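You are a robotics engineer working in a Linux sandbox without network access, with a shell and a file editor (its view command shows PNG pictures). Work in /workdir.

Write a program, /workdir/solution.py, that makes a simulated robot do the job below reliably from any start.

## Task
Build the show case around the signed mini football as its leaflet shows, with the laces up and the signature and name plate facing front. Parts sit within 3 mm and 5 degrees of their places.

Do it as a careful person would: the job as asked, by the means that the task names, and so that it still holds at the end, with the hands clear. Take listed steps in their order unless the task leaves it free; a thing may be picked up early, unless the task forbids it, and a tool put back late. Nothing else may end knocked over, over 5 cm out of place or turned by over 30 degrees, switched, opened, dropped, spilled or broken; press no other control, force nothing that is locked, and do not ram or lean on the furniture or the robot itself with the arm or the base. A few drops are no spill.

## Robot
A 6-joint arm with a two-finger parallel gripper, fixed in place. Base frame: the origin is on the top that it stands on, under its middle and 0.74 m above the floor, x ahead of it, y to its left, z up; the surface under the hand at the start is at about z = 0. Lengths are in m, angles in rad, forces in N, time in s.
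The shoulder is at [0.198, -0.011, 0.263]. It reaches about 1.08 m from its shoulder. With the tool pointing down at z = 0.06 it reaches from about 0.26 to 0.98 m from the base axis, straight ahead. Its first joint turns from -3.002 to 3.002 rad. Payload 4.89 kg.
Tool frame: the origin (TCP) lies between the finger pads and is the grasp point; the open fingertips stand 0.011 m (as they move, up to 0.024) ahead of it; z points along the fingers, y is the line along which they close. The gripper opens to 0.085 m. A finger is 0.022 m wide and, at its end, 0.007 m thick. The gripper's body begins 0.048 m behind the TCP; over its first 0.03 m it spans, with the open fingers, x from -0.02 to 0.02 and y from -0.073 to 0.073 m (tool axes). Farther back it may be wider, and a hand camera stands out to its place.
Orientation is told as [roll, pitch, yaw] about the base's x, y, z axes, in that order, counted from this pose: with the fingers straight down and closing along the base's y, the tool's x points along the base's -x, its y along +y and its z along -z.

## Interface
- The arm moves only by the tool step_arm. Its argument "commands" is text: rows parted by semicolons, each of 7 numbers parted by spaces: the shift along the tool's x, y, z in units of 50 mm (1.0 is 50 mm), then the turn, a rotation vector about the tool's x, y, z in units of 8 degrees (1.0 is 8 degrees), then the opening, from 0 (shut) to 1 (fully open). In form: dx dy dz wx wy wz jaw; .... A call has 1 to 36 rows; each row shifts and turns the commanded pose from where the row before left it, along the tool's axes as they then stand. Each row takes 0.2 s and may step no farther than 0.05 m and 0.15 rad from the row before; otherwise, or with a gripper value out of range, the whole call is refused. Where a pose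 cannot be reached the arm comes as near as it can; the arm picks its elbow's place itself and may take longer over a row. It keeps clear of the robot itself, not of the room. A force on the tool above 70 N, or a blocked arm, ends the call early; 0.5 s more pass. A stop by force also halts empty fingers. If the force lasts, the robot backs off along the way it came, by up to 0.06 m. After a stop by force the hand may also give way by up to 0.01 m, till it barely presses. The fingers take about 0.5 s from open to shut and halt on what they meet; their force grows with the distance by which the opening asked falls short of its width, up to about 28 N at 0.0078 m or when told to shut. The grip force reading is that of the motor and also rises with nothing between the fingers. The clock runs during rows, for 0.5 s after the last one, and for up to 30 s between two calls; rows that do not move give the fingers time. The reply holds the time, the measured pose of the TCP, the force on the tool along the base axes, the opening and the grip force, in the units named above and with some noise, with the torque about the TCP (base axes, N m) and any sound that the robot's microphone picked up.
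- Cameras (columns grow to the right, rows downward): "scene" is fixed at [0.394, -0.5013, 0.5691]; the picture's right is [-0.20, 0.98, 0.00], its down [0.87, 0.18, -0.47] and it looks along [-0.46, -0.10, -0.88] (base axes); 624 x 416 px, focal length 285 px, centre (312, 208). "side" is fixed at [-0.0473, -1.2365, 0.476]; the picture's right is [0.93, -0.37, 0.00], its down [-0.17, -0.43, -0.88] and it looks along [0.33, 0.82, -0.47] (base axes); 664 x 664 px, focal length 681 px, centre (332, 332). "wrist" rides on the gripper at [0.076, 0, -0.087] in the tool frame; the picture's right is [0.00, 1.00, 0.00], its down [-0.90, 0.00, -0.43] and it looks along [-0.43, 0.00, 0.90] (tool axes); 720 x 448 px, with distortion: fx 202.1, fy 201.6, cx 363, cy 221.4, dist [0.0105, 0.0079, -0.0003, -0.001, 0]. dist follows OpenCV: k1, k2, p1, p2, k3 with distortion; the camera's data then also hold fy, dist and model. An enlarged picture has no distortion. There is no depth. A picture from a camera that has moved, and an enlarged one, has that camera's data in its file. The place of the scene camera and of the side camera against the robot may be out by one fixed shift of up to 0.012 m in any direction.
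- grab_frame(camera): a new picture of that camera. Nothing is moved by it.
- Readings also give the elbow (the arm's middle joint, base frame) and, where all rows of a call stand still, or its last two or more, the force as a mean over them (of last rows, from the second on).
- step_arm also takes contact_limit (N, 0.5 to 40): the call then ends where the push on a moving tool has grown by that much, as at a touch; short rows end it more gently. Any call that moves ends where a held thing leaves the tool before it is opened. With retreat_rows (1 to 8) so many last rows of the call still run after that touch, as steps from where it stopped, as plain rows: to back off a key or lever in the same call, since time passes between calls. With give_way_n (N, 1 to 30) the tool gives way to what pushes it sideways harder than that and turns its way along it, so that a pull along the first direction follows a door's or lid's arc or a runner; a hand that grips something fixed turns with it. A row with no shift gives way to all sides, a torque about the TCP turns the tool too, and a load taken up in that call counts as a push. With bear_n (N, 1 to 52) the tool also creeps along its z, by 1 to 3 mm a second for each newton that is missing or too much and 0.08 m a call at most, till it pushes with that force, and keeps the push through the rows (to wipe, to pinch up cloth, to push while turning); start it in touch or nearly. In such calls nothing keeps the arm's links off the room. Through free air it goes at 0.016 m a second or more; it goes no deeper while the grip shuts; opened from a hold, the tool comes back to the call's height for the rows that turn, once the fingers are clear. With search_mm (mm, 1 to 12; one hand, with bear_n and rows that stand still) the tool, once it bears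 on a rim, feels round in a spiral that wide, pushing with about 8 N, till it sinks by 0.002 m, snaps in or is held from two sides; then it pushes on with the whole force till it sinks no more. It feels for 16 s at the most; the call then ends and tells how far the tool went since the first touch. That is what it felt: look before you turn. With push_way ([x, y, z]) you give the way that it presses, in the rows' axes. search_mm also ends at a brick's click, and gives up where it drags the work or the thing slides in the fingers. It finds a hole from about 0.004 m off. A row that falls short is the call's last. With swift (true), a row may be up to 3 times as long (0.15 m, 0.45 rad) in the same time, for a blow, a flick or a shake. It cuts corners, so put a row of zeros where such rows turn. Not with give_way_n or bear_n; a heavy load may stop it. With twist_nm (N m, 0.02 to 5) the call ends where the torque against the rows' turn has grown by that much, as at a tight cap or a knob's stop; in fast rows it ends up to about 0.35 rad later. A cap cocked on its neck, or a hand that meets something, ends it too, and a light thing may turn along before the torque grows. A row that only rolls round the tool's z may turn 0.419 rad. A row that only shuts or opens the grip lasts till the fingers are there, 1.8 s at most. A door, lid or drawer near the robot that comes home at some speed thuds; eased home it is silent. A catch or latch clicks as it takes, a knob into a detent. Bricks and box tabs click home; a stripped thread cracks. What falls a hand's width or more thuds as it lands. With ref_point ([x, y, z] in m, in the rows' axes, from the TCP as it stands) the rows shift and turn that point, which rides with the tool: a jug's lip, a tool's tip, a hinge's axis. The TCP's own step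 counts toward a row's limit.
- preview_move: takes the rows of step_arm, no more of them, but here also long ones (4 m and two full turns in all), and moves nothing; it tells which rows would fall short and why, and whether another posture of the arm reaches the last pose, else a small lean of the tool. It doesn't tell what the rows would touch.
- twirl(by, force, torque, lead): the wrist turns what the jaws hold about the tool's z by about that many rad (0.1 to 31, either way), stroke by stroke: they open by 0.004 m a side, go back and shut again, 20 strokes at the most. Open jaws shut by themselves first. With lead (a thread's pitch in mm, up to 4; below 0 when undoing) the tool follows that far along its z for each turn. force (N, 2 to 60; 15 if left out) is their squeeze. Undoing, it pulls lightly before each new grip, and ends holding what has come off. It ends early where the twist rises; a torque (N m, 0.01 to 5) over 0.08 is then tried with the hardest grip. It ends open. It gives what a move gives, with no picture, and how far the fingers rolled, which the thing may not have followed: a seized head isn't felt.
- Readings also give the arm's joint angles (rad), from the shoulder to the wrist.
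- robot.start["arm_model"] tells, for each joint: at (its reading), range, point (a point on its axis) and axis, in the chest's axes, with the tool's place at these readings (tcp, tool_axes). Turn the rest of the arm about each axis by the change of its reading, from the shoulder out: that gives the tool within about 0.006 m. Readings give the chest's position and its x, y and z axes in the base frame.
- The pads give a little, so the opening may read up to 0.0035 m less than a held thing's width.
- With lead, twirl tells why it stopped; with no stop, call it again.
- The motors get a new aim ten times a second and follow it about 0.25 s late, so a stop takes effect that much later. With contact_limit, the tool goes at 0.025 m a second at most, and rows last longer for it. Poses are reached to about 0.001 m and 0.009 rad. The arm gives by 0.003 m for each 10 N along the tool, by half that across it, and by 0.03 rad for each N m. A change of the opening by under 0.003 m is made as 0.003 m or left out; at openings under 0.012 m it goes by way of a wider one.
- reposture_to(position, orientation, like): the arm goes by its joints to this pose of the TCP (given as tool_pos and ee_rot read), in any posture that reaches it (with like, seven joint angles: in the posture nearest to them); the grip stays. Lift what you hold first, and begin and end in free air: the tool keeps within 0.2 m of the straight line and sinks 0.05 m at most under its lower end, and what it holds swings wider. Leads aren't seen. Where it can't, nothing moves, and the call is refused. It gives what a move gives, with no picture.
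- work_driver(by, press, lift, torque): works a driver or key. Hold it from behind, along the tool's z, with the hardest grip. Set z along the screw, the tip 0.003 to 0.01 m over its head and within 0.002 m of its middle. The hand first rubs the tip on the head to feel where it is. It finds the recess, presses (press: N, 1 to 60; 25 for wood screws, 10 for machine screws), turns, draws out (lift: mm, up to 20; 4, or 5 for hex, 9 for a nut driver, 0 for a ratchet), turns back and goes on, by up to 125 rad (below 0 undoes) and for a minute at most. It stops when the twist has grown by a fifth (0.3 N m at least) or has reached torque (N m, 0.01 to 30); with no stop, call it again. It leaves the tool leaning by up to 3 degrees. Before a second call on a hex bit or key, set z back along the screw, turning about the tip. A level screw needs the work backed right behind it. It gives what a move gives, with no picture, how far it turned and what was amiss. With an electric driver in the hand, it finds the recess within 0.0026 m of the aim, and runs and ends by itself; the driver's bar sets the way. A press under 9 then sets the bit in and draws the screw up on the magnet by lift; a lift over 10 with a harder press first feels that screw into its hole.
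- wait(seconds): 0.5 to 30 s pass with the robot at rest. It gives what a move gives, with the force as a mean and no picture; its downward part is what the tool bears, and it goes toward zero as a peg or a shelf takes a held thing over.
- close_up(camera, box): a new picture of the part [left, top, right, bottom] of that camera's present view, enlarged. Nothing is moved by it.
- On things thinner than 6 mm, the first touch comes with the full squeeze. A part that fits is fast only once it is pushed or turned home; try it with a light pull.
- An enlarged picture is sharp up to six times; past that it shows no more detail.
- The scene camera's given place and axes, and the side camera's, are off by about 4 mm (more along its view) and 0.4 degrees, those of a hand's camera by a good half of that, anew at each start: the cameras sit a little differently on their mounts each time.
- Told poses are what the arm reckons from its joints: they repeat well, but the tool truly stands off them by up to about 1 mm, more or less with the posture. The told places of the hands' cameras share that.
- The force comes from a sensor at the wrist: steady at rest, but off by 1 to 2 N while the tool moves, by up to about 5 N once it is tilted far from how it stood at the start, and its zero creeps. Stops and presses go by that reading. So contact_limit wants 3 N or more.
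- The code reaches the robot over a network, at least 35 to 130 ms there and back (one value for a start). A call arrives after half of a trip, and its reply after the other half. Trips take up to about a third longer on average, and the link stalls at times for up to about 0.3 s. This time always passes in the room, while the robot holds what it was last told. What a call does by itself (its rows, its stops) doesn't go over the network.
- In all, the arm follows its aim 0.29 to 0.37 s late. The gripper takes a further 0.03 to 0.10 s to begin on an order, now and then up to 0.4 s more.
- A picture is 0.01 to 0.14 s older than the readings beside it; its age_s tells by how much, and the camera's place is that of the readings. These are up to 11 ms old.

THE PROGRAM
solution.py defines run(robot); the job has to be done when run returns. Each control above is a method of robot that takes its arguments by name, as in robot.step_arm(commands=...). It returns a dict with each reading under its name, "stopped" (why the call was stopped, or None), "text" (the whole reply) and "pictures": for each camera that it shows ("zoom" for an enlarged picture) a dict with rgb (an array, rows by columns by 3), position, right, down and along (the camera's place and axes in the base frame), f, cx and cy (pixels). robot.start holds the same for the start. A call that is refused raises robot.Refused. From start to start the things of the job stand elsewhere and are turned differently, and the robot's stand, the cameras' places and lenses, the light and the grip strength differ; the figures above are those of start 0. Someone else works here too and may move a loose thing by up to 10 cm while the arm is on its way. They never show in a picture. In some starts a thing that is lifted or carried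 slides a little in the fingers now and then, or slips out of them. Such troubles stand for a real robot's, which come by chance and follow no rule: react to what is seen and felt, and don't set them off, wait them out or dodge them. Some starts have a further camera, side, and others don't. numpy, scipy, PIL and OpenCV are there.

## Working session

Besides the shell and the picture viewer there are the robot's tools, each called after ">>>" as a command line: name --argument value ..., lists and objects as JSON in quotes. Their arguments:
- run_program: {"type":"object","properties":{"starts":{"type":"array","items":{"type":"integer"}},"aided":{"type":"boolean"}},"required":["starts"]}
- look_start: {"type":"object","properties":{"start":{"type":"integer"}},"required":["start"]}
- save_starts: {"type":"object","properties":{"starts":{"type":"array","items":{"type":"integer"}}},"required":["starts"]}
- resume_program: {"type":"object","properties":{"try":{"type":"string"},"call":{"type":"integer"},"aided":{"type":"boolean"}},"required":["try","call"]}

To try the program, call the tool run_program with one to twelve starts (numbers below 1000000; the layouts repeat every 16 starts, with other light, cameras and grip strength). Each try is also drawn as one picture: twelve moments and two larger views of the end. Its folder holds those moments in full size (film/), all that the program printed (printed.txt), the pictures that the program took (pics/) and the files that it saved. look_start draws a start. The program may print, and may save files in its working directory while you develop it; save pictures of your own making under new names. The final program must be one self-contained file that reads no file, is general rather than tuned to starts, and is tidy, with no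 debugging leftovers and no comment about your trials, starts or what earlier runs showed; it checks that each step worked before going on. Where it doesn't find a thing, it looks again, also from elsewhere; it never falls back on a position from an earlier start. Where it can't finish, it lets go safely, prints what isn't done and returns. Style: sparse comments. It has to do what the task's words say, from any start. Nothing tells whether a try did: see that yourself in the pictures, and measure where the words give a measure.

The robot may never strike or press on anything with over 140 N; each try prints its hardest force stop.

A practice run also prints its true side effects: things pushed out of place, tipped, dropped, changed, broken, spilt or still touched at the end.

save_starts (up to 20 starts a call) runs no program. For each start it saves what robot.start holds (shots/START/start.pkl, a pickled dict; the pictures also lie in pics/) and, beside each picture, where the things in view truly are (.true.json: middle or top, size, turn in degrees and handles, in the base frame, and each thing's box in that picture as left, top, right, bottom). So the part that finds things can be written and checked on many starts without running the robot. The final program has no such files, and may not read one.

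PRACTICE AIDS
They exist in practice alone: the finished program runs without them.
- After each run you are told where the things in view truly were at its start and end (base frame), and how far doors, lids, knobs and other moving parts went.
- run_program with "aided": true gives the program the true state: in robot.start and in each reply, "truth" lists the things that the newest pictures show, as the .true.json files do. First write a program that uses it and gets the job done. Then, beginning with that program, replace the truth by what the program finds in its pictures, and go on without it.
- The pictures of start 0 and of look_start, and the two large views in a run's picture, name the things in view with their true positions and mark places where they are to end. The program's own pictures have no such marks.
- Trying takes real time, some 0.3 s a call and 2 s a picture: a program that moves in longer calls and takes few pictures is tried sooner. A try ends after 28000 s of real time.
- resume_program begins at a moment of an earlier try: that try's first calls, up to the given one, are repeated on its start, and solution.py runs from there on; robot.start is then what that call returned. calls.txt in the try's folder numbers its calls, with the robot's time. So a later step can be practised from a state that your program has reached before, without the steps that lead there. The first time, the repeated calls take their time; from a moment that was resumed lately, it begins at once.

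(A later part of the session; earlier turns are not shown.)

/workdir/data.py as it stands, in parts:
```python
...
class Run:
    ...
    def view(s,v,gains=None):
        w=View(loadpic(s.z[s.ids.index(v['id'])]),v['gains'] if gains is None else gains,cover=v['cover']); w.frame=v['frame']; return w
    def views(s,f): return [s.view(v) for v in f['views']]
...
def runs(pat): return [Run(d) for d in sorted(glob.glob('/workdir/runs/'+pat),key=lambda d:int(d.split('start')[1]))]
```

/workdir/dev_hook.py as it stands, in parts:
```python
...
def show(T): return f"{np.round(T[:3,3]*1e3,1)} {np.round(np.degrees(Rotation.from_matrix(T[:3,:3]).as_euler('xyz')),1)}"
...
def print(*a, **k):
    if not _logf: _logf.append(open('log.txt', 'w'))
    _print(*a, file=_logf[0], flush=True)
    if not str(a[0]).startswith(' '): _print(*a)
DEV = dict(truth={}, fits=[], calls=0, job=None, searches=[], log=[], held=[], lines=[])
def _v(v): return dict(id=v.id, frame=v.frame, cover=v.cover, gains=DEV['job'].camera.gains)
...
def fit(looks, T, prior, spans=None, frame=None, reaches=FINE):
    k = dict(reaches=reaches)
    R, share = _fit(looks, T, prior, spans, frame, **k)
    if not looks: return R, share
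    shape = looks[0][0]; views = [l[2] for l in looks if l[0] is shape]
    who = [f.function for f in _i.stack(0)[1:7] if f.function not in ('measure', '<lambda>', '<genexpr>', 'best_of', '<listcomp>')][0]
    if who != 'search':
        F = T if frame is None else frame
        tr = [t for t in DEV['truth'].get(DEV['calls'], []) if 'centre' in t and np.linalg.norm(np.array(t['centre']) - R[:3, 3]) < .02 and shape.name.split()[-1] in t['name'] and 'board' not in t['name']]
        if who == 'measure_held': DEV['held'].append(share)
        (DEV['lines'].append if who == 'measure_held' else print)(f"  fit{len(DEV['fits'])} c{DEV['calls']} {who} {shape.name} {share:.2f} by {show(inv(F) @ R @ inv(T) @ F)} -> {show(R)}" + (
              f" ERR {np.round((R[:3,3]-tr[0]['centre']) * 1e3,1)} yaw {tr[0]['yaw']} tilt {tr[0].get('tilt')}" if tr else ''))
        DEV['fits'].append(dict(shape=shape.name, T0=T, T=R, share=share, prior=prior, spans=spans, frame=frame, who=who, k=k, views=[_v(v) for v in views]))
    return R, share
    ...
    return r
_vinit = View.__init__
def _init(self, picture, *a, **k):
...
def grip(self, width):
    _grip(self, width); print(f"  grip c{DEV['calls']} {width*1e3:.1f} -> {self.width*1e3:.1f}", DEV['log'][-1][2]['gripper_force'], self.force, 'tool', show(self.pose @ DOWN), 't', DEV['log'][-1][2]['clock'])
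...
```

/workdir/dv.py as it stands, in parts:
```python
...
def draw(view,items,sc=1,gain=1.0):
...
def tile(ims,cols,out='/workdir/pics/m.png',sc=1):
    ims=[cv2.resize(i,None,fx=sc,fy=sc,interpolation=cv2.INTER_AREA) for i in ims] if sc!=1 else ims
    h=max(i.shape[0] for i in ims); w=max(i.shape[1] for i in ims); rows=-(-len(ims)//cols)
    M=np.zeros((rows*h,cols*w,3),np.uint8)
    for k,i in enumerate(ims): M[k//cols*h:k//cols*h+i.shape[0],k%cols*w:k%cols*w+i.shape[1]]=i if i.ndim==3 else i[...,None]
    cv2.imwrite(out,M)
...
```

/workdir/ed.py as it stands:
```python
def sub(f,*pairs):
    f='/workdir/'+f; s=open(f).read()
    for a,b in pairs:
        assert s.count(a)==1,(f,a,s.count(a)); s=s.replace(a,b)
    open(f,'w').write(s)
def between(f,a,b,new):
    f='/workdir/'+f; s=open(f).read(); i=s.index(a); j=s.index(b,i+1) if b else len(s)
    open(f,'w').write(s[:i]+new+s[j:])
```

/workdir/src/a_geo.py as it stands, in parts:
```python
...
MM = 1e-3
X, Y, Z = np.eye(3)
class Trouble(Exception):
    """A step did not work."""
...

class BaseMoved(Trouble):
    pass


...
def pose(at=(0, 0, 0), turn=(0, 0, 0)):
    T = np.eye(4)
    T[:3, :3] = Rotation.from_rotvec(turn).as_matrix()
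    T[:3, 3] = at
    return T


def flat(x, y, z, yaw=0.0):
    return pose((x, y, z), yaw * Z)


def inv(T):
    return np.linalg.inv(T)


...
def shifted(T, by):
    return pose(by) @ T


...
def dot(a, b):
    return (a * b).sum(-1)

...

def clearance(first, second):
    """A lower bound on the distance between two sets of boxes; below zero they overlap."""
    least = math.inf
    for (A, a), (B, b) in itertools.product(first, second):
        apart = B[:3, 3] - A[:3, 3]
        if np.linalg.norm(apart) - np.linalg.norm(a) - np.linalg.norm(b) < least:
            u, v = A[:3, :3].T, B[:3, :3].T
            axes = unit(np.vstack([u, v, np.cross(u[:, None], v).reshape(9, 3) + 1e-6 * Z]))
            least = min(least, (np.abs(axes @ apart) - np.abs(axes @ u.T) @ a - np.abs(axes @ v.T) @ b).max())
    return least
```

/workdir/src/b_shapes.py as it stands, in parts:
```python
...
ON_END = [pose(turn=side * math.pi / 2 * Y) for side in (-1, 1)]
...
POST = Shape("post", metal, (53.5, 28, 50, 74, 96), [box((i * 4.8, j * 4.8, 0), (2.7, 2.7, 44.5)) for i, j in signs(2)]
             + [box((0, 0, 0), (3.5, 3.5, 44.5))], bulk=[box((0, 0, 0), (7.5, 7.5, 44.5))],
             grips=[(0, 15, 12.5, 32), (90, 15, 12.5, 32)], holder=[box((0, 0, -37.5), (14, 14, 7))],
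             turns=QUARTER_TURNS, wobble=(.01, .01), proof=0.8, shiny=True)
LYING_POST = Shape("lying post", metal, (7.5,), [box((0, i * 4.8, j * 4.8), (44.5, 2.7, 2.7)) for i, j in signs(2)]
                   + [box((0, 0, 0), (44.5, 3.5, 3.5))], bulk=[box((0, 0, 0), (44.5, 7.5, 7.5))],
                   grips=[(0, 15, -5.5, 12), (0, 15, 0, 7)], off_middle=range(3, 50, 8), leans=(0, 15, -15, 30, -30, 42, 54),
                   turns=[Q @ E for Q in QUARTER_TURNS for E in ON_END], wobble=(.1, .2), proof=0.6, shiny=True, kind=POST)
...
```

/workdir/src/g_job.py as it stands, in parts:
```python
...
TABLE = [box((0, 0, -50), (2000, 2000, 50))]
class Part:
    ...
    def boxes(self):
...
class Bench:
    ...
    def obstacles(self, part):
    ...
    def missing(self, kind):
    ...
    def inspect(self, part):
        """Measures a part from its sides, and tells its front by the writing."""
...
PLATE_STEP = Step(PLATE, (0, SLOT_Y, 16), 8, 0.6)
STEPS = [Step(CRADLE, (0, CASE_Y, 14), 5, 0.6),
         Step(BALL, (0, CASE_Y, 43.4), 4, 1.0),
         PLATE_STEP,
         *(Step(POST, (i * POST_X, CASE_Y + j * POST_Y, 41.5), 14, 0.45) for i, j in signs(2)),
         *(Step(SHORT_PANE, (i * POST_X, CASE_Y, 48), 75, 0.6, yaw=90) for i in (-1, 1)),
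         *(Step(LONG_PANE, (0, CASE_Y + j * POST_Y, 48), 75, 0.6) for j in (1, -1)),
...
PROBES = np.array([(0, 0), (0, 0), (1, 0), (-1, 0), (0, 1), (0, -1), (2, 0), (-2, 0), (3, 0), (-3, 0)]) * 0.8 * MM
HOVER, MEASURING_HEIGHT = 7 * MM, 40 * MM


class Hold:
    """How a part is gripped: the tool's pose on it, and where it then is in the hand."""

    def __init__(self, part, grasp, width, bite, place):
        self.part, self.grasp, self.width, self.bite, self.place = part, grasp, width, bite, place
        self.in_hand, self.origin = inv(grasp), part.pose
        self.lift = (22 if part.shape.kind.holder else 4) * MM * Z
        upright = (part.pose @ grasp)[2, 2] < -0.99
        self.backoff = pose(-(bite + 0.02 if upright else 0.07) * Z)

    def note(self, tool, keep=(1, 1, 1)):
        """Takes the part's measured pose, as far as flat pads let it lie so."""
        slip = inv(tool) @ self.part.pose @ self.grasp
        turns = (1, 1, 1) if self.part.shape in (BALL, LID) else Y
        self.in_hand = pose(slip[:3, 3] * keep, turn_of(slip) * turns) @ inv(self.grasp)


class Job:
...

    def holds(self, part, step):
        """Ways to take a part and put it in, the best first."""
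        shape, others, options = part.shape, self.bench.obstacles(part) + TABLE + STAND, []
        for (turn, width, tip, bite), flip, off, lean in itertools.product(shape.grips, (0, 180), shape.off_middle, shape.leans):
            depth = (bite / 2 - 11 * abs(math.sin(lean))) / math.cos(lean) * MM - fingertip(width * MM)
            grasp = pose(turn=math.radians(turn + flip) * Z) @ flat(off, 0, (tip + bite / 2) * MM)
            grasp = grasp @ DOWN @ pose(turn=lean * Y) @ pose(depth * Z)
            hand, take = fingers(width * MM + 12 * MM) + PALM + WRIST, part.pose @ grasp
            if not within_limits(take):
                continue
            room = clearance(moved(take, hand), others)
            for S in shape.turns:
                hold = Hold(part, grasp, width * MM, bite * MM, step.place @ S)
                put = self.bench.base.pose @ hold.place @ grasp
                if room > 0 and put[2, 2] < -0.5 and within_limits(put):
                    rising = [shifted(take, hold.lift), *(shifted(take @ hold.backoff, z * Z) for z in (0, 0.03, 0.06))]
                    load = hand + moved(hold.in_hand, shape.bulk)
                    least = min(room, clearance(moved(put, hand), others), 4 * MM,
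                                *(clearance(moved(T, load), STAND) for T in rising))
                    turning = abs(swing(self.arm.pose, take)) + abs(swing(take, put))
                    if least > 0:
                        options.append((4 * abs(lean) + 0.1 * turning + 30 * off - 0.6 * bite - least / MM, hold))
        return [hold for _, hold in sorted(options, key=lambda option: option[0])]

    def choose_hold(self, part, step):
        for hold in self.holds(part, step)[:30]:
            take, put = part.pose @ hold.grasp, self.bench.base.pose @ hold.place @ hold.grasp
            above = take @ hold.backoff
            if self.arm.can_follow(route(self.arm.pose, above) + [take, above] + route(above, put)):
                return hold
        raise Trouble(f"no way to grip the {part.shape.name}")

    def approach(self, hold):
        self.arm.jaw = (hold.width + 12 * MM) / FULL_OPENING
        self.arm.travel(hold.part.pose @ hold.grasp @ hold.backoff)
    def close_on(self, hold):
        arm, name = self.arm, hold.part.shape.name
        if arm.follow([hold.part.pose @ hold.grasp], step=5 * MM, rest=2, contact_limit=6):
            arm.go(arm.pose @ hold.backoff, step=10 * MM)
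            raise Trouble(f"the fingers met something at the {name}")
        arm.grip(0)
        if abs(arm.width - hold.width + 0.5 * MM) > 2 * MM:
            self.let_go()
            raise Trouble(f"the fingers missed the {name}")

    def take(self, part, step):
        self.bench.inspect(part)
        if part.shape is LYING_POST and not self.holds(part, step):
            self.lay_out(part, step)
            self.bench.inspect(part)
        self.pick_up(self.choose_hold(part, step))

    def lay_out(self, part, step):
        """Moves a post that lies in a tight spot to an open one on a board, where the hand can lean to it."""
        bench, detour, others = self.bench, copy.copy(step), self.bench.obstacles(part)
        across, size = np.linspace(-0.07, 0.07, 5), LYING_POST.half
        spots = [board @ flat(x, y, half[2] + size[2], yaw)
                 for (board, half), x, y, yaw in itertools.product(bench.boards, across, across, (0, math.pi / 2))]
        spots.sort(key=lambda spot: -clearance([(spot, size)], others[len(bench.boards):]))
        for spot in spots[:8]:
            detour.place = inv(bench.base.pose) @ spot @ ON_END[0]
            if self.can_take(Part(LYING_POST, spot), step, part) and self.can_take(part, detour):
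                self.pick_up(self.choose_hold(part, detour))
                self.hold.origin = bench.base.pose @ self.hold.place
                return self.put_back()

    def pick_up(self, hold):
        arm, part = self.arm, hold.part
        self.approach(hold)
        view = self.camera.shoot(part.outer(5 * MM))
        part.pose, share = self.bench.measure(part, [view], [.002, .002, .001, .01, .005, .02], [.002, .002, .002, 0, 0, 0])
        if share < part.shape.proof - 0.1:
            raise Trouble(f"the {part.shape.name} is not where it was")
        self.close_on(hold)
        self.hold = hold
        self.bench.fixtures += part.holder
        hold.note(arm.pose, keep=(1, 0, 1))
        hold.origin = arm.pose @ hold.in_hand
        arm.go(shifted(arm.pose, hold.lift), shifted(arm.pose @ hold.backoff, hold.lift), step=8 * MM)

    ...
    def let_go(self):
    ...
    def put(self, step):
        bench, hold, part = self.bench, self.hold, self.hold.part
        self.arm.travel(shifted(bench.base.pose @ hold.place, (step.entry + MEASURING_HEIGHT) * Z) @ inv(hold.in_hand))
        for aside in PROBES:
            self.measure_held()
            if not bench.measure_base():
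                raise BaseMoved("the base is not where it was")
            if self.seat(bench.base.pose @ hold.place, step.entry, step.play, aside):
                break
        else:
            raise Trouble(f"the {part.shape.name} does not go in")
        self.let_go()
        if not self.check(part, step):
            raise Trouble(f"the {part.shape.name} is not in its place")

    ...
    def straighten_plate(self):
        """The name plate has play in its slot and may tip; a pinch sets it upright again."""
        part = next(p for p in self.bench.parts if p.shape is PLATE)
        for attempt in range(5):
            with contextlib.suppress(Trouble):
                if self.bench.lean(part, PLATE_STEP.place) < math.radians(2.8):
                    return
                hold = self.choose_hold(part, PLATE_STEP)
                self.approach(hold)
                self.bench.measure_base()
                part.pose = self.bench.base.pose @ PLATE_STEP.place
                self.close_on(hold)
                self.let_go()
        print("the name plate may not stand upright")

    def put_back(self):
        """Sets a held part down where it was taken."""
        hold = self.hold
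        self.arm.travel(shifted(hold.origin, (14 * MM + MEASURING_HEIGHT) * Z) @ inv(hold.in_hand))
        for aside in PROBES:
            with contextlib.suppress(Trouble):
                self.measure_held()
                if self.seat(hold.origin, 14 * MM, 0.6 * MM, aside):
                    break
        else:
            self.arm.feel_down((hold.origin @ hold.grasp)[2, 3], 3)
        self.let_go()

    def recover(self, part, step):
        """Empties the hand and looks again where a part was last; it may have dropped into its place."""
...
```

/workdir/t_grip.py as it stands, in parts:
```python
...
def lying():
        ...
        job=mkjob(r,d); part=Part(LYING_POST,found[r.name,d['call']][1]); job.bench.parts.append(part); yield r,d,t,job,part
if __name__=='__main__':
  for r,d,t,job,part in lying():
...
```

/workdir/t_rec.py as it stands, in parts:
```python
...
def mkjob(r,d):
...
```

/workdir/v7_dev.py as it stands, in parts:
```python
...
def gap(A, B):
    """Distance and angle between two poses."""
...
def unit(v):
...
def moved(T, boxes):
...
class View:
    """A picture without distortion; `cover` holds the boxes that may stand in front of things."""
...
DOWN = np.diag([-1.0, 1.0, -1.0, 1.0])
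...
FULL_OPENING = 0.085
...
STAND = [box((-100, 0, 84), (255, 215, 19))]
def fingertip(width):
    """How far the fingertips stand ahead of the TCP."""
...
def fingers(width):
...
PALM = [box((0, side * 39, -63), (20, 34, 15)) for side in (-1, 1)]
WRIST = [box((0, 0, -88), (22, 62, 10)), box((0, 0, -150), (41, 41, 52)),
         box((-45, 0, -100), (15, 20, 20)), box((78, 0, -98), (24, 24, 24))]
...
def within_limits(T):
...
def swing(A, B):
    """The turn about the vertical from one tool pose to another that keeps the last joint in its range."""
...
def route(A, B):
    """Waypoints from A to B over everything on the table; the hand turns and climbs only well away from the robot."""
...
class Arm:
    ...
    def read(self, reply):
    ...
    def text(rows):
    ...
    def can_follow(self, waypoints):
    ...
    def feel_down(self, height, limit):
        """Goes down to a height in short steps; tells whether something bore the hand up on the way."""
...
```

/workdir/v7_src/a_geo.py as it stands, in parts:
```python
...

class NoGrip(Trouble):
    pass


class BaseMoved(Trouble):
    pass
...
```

```bash
cd /workdir && cat > /tmp/e4.py <<'E'
import sys; sys.path.insert(0,'/workdir')
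from ed import *
sub('src/g_job.py',
 ('''                return hold
        raise Trouble(f"no way to grip the {part.shape.name}")

    def approach(self, hold):
''','''                return hold
        raise NoGrip(f"no way to grip the {part.shape.name}")

    def approach(self, hold):
'''))
between('src/g_job.py','    def take(','    def pick_up(','''    def take(self, part, step):
        self.bench.inspect(part)
        try:
            hold = self.choose_hold(part, step)
        except NoGrip:
            if part.shape is not LYING_POST:
                raise
            self.lay_out(part, step)
            self.bench.inspect(part)
            hold = self.choose_hold(part, step)
        self.pick_up(hold)

    def lay_out(self, part, step):
        """Moves a post that lies in a tight spot to an open one on a board, where the hand can lean to it."""
        bench, detour, found = self.bench, copy.copy(step), part.pose
        across, size = np.linspace(-0.07, 0.07, 5), LYING_POST.half
        spots = [board @ flat(x, y, half[2] + size[2], yaw)
                 for (board, half), x, y, yaw in itertools.product(bench.boards, across, across, (0, math.pi / 2))]
        others = bench.obstacles(part)[len(bench.boards):]
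        for spot in sorted(spots, key=lambda spot: -clearance([(spot, size)], others))[:6]:
            with contextlib.suppress(NoGrip):
                part.pose = spot
                self.choose_hold(part, step)
                part.pose, detour.place = found, inv(bench.base.pose) @ spot @ ON_END[0]
                self.pick_up(self.choose_hold(part, detour))
                self.hold.origin = bench.base.pose @ self.hold.place
                return self.put_back()
        part.pose = found
        raise NoGrip("the post lies where the hand cannot take it")

''')
sub('src/a_geo.py',('class BaseMoved(Trouble):','class NoGrip(Trouble):\n    pass\n\n\nclass BaseMoved(Trouble):'))
E
python3 /tmp/e4.py; cat > dev_drop1.py <<'E'

# ---- practice only: posts are let go on their way
_put = Job.put
def put(self, step):
    if step.shape is POST and self.hold.part.shape is POST and step not in DEV.setdefault('dropped', []) and step in (STEPS[3], STEPS[5], STEPS[6]):
        DEV['dropped'].append(step); hold, arm = self.hold, self.arm
        rng = DEV.setdefault('rng', np.random.default_rng(int(self.camera.gains[0] * 1e6)))
        goal = shifted(self.bench.base.pose @ hold.place, (step.entry + MEASURING_HEIGHT) * Z) @ inv(hold.in_hand)
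        rows = arm.rows(route(arm.pose, goal), .04, .14)
        k = int(rng.uniform(.3, 1) * len(rows)); rows = (rows + [[0] * 7] * 2)[:k + 3]
        for r in rows[k:]: r[6] = (hold.width + 6 * MM) / FULL_OPENING
        for i in range(0, len(rows), 36): arm.read(arm.robot.step_arm(commands=arm.text(rows[i:i + 36])))
        arm.grip(0)
        raise Trouble('dropped on purpose')
    _put(self, step)
Job.put = put
del STEPS[7:]
_run1 = run
def run(robot):
    _d = pickle.dump
    def dump(D, f): _d({k: v for k, v in D.items() if k not in ('dropped', 'rng')}, f)
    pickle.dump = dump
    _run1(robot)
E
python3 - <<'E'
import sys; sys.path.insert(0,'/workdir')
from ed import *
sub('dev_hook.py',("""_vinit = View.__init__""","""_ts = Bench.take_stock
def take_stock(self, views, low, high, *a, **k):
    n = len(self.parts); _ts(self, views, low, high, *a, **k)
    tr = [t for v in views for t in DEV['truth'].get(v.id, []) if 'centre' in t]
    def err(p):
        e = [np.linalg.norm(t['centre'] - p.pose[:3, 3]) for t in tr if p.shape.name.split()[-1] in t['name'] and 'board' not in t['name']]
        return round(min(e) * 1e3) if e else None
    if n > 1: print(f"  stock c{DEV['calls']} at {np.round((low + high) * 500)}", [(p.shape.name + '*' * (p.shape.kind is not p.shape), show(p.pose), err(p)) for p in self.parts[n:]],
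        'posts', sorted({(*[round(x * 1e3) for x in t['centre']], t.get('tilt')) for t in tr if 'post' in t['name']}) if self.missing(POST) else '')
    DEV.setdefault('stocks', []).append(dict(views=[_v(v) for v in views], low=low, high=high, call=DEV['calls'], boards=self.boards, fixtures=list(self.fixtures),
        parts=[(p.shape.name, p.pose, p.built_in, p.holder) for p in self.parts[:n]]))
Bench.take_stock = take_stock
_vinit = View.__init__"""),
("    if who != 'search':","    if who not in ('search', 'fallen_posts'):"))
E
./mk.sh dev_hook.py dev_drop1.py
```

```text
1524 solution.py
```

>>> run_program --starts '[60]' --aided true

```text
start 60: the program ran to its end; ended at 528 s after 394 calls; force stops 0; side effects: none; picture: runs/038_start60/film.png
truly, at the start (base frame, m): show case base middle [0.2, -0.447, 0.011], turned 101.0 degrees; ball cradle middle [0.198, -0.308, 0.017], turned -10.0 degrees; signed mini football middle [0.369, -0.267, 0.035], turned -85.0 degrees; grooved post middle [0.225, -0.735, 0.054], turned -90.0 degrees; grooved post middle [0.225, -0.797, 0.054], turned -90.0 degrees; grooved post middle [0.325, -0.735, 0.054], turned -90.0 degrees; grooved post middle [0.325, -0.797, 0.054], turned -90.0 degrees; long clear pane middle [0.363, -0.633, 0.046], turned -90.0 degrees; short clear pane middle [0.189, -0.633, 0.046], turned -90.0 degrees; short clear pane middle [0.305, -0.633, 0.046], turned -90.0 degrees; long clear pane middle [0.247, -0.633, 0.046], turned -90.0 degrees; show case lid middle [0.234, -0.152, 0.025], turned -85.0 degrees; name plate middle [0.355, -0.133, 0.022], turned -85.0 degrees; pane board middle [0.275, -0.695, 0.012], turned -90.0 degrees; leaflet middle [0.569,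 -0.38, 0.133], turned -93.0 degrees; football board middle [0.29, -0.199, 0.009], turned -85.0 degrees
truly, at the end (base frame, m): show case base middle [0.2, -0.447, 0.011], turned 101.0 degrees; ball cradle middle [0.191, -0.449, 0.025], turned -79.0 degrees; signed mini football middle [0.191, -0.45, 0.054], turned 102.0 degrees; grooved post middle [0.236, -0.555, 0.015], turned 132.0 degrees; grooved post middle [0.225, -0.797, 0.054], turned -90.0 degrees; grooved post middle [0.325, -0.735, 0.054], turned -90.0 degrees; grooved post middle [0.325, -0.797, 0.054], turned -90.0 degrees; long clear pane middle [0.363, -0.633, 0.046], turned -90.0 degrees; short clear pane middle [0.189, -0.633, 0.046], turned -90.0 degrees; short clear pane middle [0.305, -0.633, 0.046], turned -90.0 degrees; long clear pane middle [0.247, -0.633, 0.046], turned -90.0 degrees; show case lid middle [0.234, -0.152, 0.025], turned -85.0 degrees; name plate middle [0.258, -0.436, 0.027], turned 101.0 degrees; pane board middle [0.275, -0.695, 0.012], turned -90.0 degrees; leaflet middle [0.569, -0.38, 0.133], turned -93.0 degrees
trying again: dropped on purpose
trying again: the post lies where the hand cannot take it
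trying again: the post lies where the hand cannot take it
trying again: the post lies where the hand cannot take it
trying again: the post lies where the hand cannot take it
stopped: the post failed too often; not built in: post, post, post, post
```

```bash
cd /workdir && ./lg 038_start60 230 | grep -A14 "dropped on" | head -30; python3 - <<'E'
from data import *
r=Run('038_start60')
f=[f for f in r.fits if f['shape']=='lying post'][0]
tile([draw(v,[(LYING_POST,f['T'])]) for v in r.views(f)]+[draw(r.view(r.D['stocks'][1]['views'][0]),[])],3,sc=.7)
E
```

```text
trying again: dropped on purpose
 grip c173 10.0 -> 9.9 0.0 [-0.4 0.4 0.6] tool [248. -502.6 144.7] [0.2 -0.4 11.6] t 264.4
 fit44 c175 measure_base base 0.97 by [0.7 0.4 -0.4] [0. -0. -0.2] -> [200.4 -447.6 11.1] [-0.2 0. 101.2] ERR [0.4 -0.6 0.1] yaw 101.0 tilt 0
 fit45 c176 check post 0.35 by [-0.4 -1.2 -1.4] [-0.3 0.3 -0.3] -> [248.1 -501.7 51.3] [-0.4 0.4 100.9]
 fit46 c182 check post 0.33 by [-0.4 0.2 -0.6] [0.1 0.3 -0. ] -> [246.7 -502. 52.1] [-0. 0.3 101.1]
 search9 c191 post [(0.16, 250, -580), (0.16, 210, -482), (0.16, 220, -444), (0.16, 225, -473), (0.13, 301, -598), (0.12, 247, -651), (0.1, 189, -481)]
 search10 c191 post [(0.17, 224, -473), (0.16, 219, -444), (0.14, 298, -597), (0.13, 252, -596), (0.13, 245, -614), (0.12, 246, -641), (0.1, 187, -482)]
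 stock c191 at [248. -502.] [('lying post*', '[236.7 -556.2 14.3] [-12. 7.7 40.4]', 2)] posts 
 fit47 c197 inspect lying post 0.97 by [0.1 0.1 1.2] [1.7 0.2 0.1] -> [236.6 -555.8 15.5] [-10.3 7.8 40.4] ERR [0.6 -0.8 0.5] yaw 132.0 tilt 82
trying again: the post lies where the hand cannot take it
 search11 c241 post [(0.15, 214, -482), (0.12, 251, -683), (0.12, 193, -602), (0.1, 155, -516), (0.07, 131, -454), (0.07, 144, -509), (0.06, 126, -432)]
 search12 c241 post [(0.18, 326, -731), (0.16, 217, -487), (0.12, 252, -683), (0.07, 394, -663), (0.06, 132, -456), (0.06, 144, -508), (0.06, 129, -440)]
 stock c241 at [237. -556.] [('lying post*', '[236.6 -556. 13.9] [-9.8 8. 40.5]', 2)] posts 
 fit48 c247 inspect lying post 0.95 by [-0.2 0. 1. ] [-0.4 -0.1 -0.1] -> [236.4 -555.8 14.9] [-10.2 7.8 40.4] ERR [0.4 -0.8 -0.1] yaw 132.0 tilt 82
trying again: the post lies where the hand cannot take it
```

View /workdir/pics/m.png

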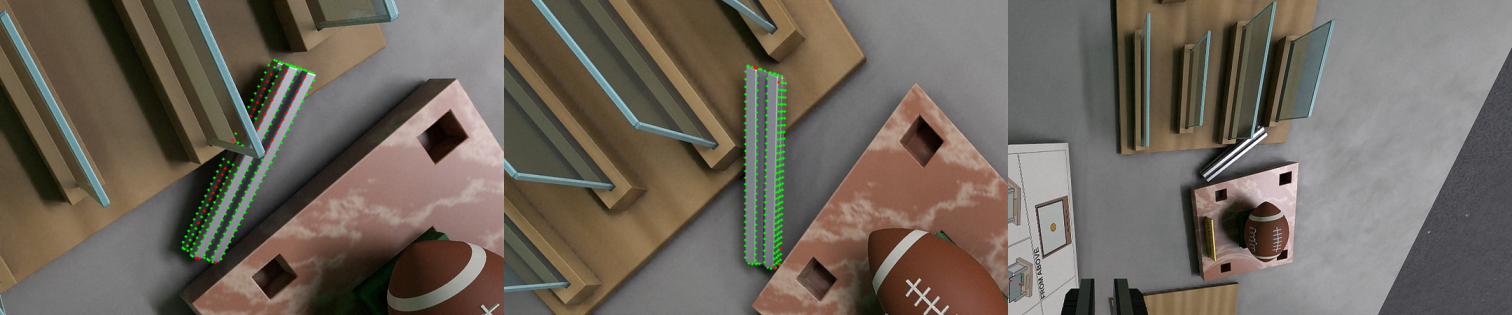

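```bash
cd /workdir && cat > t_grip3.py <<'E'
from t_grip import *
def extra(pat):
  for r in runs(pat):
    seen=[]
    for d in r.D['stocks'][1:]:
        fs=[f for f in r.fits if f['shape']=='lying post' and f['who']=='inspect' and f['views'][0]['id']>d['call']][:1]
        if fs and not any(gap(fs[0]['T'],T)[0]<.01 for T in seen):
            seen.append(fs[0]['T']); job=mkjob(r,d); part=Part(LYING_POST,fs[0]['T']); job.bench.parts.append(part); yield r,d,dict(centre=part.pose[:3,3]),job,part
def vclear(first,second):
    A=np.array([b for b,_ in first])[:,None]; a=np.array([h for _,h in first])[:,None]; B=np.array([b for b,_ in second])[None]; b=np.array([h for _,h in second])[None]
    u,v=np.broadcast_arrays(A[...,:3,:3].swapaxes(-1,-2),B[...,:3,:3].swapaxes(-1,-2)); apart=B[...,:3,3]-A[...,:3,3]
    axes=unit(np.concatenate([u,v,np.cross(u[...,None,:],v[...,None,:,:]).reshape(*u.shape[:2],9,3)+1e-6*Z],-2))
    return (np.abs(axes@apart[...,None])-np.abs(axes@u.swapaxes(-1,-2))@a[...,None]-np.abs(axes@v.swapaxes(-1,-2))@b[...,None]).max((-1,-2)).min()
def best(job,part,margin,rolls,yaws):
    others=job.bench.obstacles(part)+TABLE+STAND
    others=[o for o in others if clearance([o],part.boxes())<.13]
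    top=-1
    for tip,flip,off,lean,roll,yaw in itertools.product((-5.5,0),(0,180),range(3,50,8),np.radians((0,15,-15,30,-30,42)),np.radians(rolls),np.radians(yaws)):
        bite=12 if tip<0 else 7
        w=(15*(math.cos(roll)+abs(math.sin(roll)))/math.cos(yaw)+22*abs(math.tan(yaw))+margin)*MM
        depth=(bite/2-11*abs(math.sin(lean)))/math.cos(lean)*MM-fingertip(.015)
        g=pose(turn=math.radians(flip)*Z)@flat(off*MM,0,0,yaw)@pose(turn=roll*X)@flat(0,0,(tip+bite/2)*MM)@DOWN@pose(turn=lean*Y)@pose(depth*Z)
        top=max(top,vclear(moved(part.pose@g,fingers(w)+PALM+WRIST),others))
        if top>.004: break
    return round(top*1e3,1)
if __name__=='__main__':
  for r,d,t,job,part in [*extra('038*'),*lying()]:
    b0=best(job,part,12,[0],[0])
    if b0<3.5: print(r.name[9:],np.round(np.array(t['centre'])*1e3).astype(int),'now',b0,'narrow',best(job,part,5,[0],[0]),'+roll',best(job,part,5,[0,15,-15,30,-30],[0]),'+yaw',best(job,part,5,[0],[0,15,-15]))
E
time python3 t_grip3.py
```

```text
60 [ 237 -556   15] now -3.4 narrow -2.5 +roll 3.1 +yaw 1.1
47 [ 215 -669   17] now 0.9 narrow 1.7 +roll 1.8 +yaw 4.0
52 [ 241 -428    8] now -11.5 narrow -8.5 +roll -6.5 +yaw -8.5
52 [ 293 -766   17] now 1.5 narrow 1.7 +roll 1.8 +yaw 2.2
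58 [ 223 -592   17] now 2.1 narrow 2.1 +roll 2.2 +yaw 4.1
real	0m6.802s
user	0m6.005s
sys	0m0.171s
```

```bash
cd /workdir && cat > /tmp/e5.py <<'E'
import sys; sys.path.insert(0,'/workdir')
from ed import *
between('src/a_geo.py','def clearance(',None,'''def clearance(first, second):
    """A lower bound on the distance between two sets of boxes; below zero they overlap."""
    if not first or not second:
        return math.inf
    (A, a), (B, b) = (map(np.array, zip(*boxes)) for boxes in (first, second))
    u, v = np.broadcast_arrays(A[:, None, :3, :3], B[None, :, :3, :3])
    across = np.cross(u[..., None], v[..., None, :], axis=2).reshape(*u.shape[:3], 9)
    axes = unit(np.concatenate([u, v, across + 1e-6 * Z[:, None]], -1).swapaxes(-1, -2))
    apart = np.abs(dot(axes, (B[None, :, :3, 3] - A[:, None, :3, 3])[:, :, None]))
    return (apart - dot(np.abs(axes @ u), a[:, None, None]) - dot(np.abs(axes @ v), b[None, :, None])).max(-1).min()
''')
sub('src/a_geo.py',('class NoGrip(Trouble):\n    pass\n\n\n',''))
between('src/g_job.py','class Hold:','    def note(','''class Hold:
    """How a part is gripped: the tool's pose on it, and where it then is in the hand."""

    def __init__(self, part, grasp, width, bite, skew, place):
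        self.part, self.grasp, self.width, self.bite, self.skew, self.place = part, grasp, width, bite, skew, place
        self.in_hand, self.origin = inv(grasp), part.pose
        self.lift = (22 if part.shape.kind.holder else 4) * MM * Z
        upright = (part.pose @ grasp)[2, 2] < -0.99
        self.backoff = pose(-(bite + 0.02 if upright else 0.07) * Z)

''')
between('src/g_job.py','    def holds(','    def approach(','''    def holds(self, part, step, skews):
        """Ways to take a part and put it in, the best first."""
        shape, others, options = part.shape, self.bench.obstacles(part) + TABLE + STAND, []
        for (turn, width, tip, bite), flip, off, lean, skew in itertools.product(shape.grips, (0, 180), shape.off_middle,
                                                                                 shape.leans, skews):
            depth = (bite / 2 - 11 * abs(math.sin(lean))) / math.cos(lean) * MM - fingertip(width * MM)
            grasp = pose(turn=math.radians(turn + flip) * Z) @ pose(off * X, skew) @ pose((tip + bite / 2) * MM * Z)
            grasp = grasp @ DOWN @ pose(turn=lean * Y) @ pose(depth * Z)
            hand, take = fingers(width * MM + 12 * MM) + PALM + WRIST, part.pose @ grasp
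            room = clearance(moved(take, hand), others) if within_limits(take) else 0
            for S in shape.turns if room > 0 else ():
                hold = Hold(part, grasp, width * MM, bite * MM, np.linalg.norm(skew), step.place @ S)
                put = self.bench.base.pose @ hold.place @ grasp
                if put[2, 2] < -0.5 and within_limits(put):
                    rising = [shifted(take, hold.lift), *(shifted(take @ hold.backoff, z * Z) for z in (0, 0.03, 0.06))]
                    load = hand + moved(hold.in_hand, shape.bulk)
                    least = min(room, clearance(moved(put, hand) + moved(rising[0], hand), others), 4 * MM,
                                clearance([b for T in rising for b in moved(T, load)], STAND))
                    turning = abs(swing(self.arm.pose, take)) + abs(swing(take, put))
                    if least > 0:
                        options.append((4 * (abs(lean) + hold.skew) + 0.1 * turning + 30 * off - 0.6 * bite - least / MM, hold))
        return [hold for _, hold in sorted(options, key=lambda option: option[0])]

    def choose_hold(self, part, step, skews=SKEWS[:1]):
        """The best hold that the arm can reach, if there is one."""
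        for hold in self.holds(part, step, skews)[:30]:
            take, put = part.pose @ hold.grasp, self.bench.base.pose @ hold.place @ hold.grasp
            above = take @ hold.backoff
            if self.arm.can_follow(route(self.arm.pose, above) + [take, above] + route(above, put)):
                return hold
        return None

''')
between('src/g_job.py','    def take(','    def pick_up(','''    def take(self, part, step):
        self.bench.inspect(part)
        hold = self.choose_hold(part, step)
        if hold is None:
            if part.shape is LYING_POST:
                self.lay_out(part, step)
            raise Trouble(f"no way to put the {part.shape.name} in from where it was")
        self.pick_up(hold)

    def lay_out(self, part, step):
        """Moves a post that lies in a tight spot to an open one on a board, where the hand can lean to it."""
        bench, detour, found = self.bench, copy.copy(step), part.pose
        across, size = np.linspace(-0.07, 0.07, 5), LYING_POST.half
        spots = [board @ flat(x, y, half[2] + size[2], yaw)
                 for (board, half), x, y, yaw in itertools.product(bench.boards, across, across, (0, math.pi / 2))]
        others = bench.obstacles(part)[len(bench.boards):]
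        for spot in sorted(spots, key=lambda spot: -clearance([(spot, size)], others))[:6]:
            part.pose, detour.place = spot, inv(bench.base.pose) @ spot @ ON_END[0]
            onward = self.choose_hold(part, step)
            part.pose = found
            hold = onward and self.choose_hold(part, detour, SKEWS)
            if hold:
                self.pick_up(hold)
                hold.origin = bench.base.pose @ hold.place
                return self.put_back()

''')
sub('src/g_job.py',
 ('HOVER, MEASURING_HEIGHT = 7 * MM, 40 * MM\n','HOVER, MEASURING_HEIGHT = 7 * MM, 40 * MM\nSKEWS = np.radians([0 * X, 15 * Z, -15 * Z, 15 * X, -15 * X, 30 * X, -30 * X])\n'),
 ('if abs(arm.width - hold.width + 0.5 * MM) > 2 * MM:','if not -2.5 * MM < arm.width - hold.width < 1.5 * MM + 0.025 * hold.skew:'),
 ('''                hold = self.choose_hold(part, PLATE_STEP)
''','''                hold = self.choose_hold(part, PLATE_STEP)
                if hold is None:
                    break
'''),
 ('''        for aside in PROBES:
            with contextlib.suppress(Trouble):
''','''        for aside in PROBES if hold.part.holder else ():
            with contextlib.suppress(Trouble):
'''),
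 ('''            self.arm.feel_down((hold.origin @ hold.grasp)[2, 3], 3)
        self.let_go()
''','''            self.arm.feel_down((hold.origin @ hold.grasp)[2, 3], 3)
        hold.part.pose = hold.origin
        self.let_go()
'''))
E
python3 /tmp/e5.py; cat > t_c.py <<'E'
from t_grip3 import *
rng=np.random.default_rng(0)
for k in range(5):
    mk=lambda n:[(pose(rng.normal(size=3)*.2,rng.normal(size=3)),rng.uniform(.01,.05,3)) for _ in range(n)]
    a,b=mk(3),mk(k+1); print(clearance(a,b)-vclear(a,b),end=' ')
print()
for r,d,t,job,part in [*extra('038*'),*lying()]:
    t0=time.time(); b=job.bench
    direct=len(job.holds(part,STEPS[3],SKEWS[:1]))
    if direct: print(r.name[9:],'direct',direct,'%.0fs'%(time.time()-t0)); continue
    detour=copy.copy(STEPS[3]); detour.place=inv(b.base.pose)@flat(.45,-.5,.2)@ON_END[0]
    H=job.holds(part,detour,SKEWS)
    print(r.name[9:],'any',len(H),[show(h.grasp@DOWN) for h in H[:1]],'%.0fs'%(time.time()-t0))
E
python3 t_c.py; ./mk.sh dev_hook.py dev_drop1.py
```

```text
-6.938893903907228e-18 2.7755575615628914e-17 0.0 0.0 6.938893903907228e-18 
60 any 12 ['[-43.     0.    18.97] [  0.   0. 165.]'] 2s
47 direct 83 1s
47 direct 24 0s
47 direct 8 0s
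48 direct 2 0s
52 any 0 [] 2s
52 direct 86 0s
52 any 10 ['[-3.    0.   24.47] [  0.   0. 180.]'] 2s
54 direct 51 1s
54 direct 3 0s
55 any 108 ['[-11.     4.91  18.33] [ 15.   0. 180.]'] 2s
56 direct 67 0s
58 any 14 ['[35.    0.   18.97] [ 0.  0. 15.]'] 2s
58 direct 2 0s
1520 solution.py
```

>>> run_program --starts '[60]' --aided true

```text
start 60: the program ran to its end; ended at 2207 s after 1612 calls; force stops 0; side effects: none; picture: runs/039_start60/film.png
truly, at the start (base frame, m): show case base middle [0.2, -0.447, 0.011], turned 101.0 degrees; ball cradle middle [0.198, -0.308, 0.017], turned -10.0 degrees; signed mini football middle [0.369, -0.267, 0.035], turned -85.0 degrees; grooved post middle [0.225, -0.735, 0.054], turned -90.0 degrees; grooved post middle [0.225, -0.797, 0.054], turned -90.0 degrees; grooved post middle [0.325, -0.735, 0.054], turned -90.0 degrees; grooved post middle [0.325, -0.797, 0.054], turned -90.0 degrees; long clear pane middle [0.363, -0.633, 0.046], turned -90.0 degrees; short clear pane middle [0.189, -0.633, 0.046], turned -90.0 degrees; short clear pane middle [0.305, -0.633, 0.046], turned -90.0 degrees; long clear pane middle [0.247, -0.633, 0.046], turned -90.0 degrees; show case lid middle [0.234, -0.152, 0.025], turned -85.0 degrees; name plate middle [0.355, -0.133, 0.022], turned -85.0 degrees; pane board middle [0.275, -0.695, 0.012], turned -90.0 degrees; leaflet middle [0.569, -0.38, 0.133], turned -93.0 degrees; football board middle [0.29, -0.199, 0.009], turned -85.0 degrees
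truly, at the end (base frame, m): show case base middle [0.2, -0.447, 0.011], turned 101.0 degrees; ball cradle middle [0.191, -0.449, 0.025], turned -79.0 degrees; signed mini football middle [0.191, -0.449, 0.054], turned 101.0 degrees; grooved post middle [0.246, -0.501, 0.053], turned 101.0 degrees; grooved post middle [0.223, -0.38, 0.053], turned -168.0 degrees; grooved post middle [0.159, -0.518, 0.053], turned -169.0 degrees; grooved post middle [0.208, -0.554, 0.045], turned -84.0 degrees; long clear pane middle [0.363, -0.633, 0.046], turned -90.0 degrees; short clear pane middle [0.189, -0.633, 0.046], turned -90.0 degrees; short clear pane middle [0.305, -0.633, 0.046], turned -90.0 degrees; long clear pane middle [0.246, -0.633, 0.046], turned -90.0 degrees; show case lid middle [0.238, -0.152, 0.025], turned -85.0 degrees; name plate middle [0.26, -0.435, 0.027], turned 101.0 degrees; football board middle [0.29, -0.199, 0.009], turned -85.0 degrees; leaflet middle [0.569, -0.38, 0.133], turned -93.0 degrees; yellow towel middle [0.404, 0.075, 0.023], its own corners [[0.306, 0.028, 0.003], [0.431, 0.057, 0.003], [0.474, 0.161, 0.003], [0.266, 0.085, 0.003]], 26% lying open
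trying again: dropped on purpose
trying again: the fingers missed the lying post
trying again: no way to put the lying post in from where it was
trying again: dropped on purpose
trying again: no way to put the lying post in from where it was
trying again: the lying post does not go in
trying again: the lying post does not go in
trying again: dropped on purpose
trying again: the fingers missed the lying post
trying again: the fingers missed the lying post
trying again: the lying post is not where it was
trying again: the lying post is not where it was
stopped: the post failed too often; not built in: post
```

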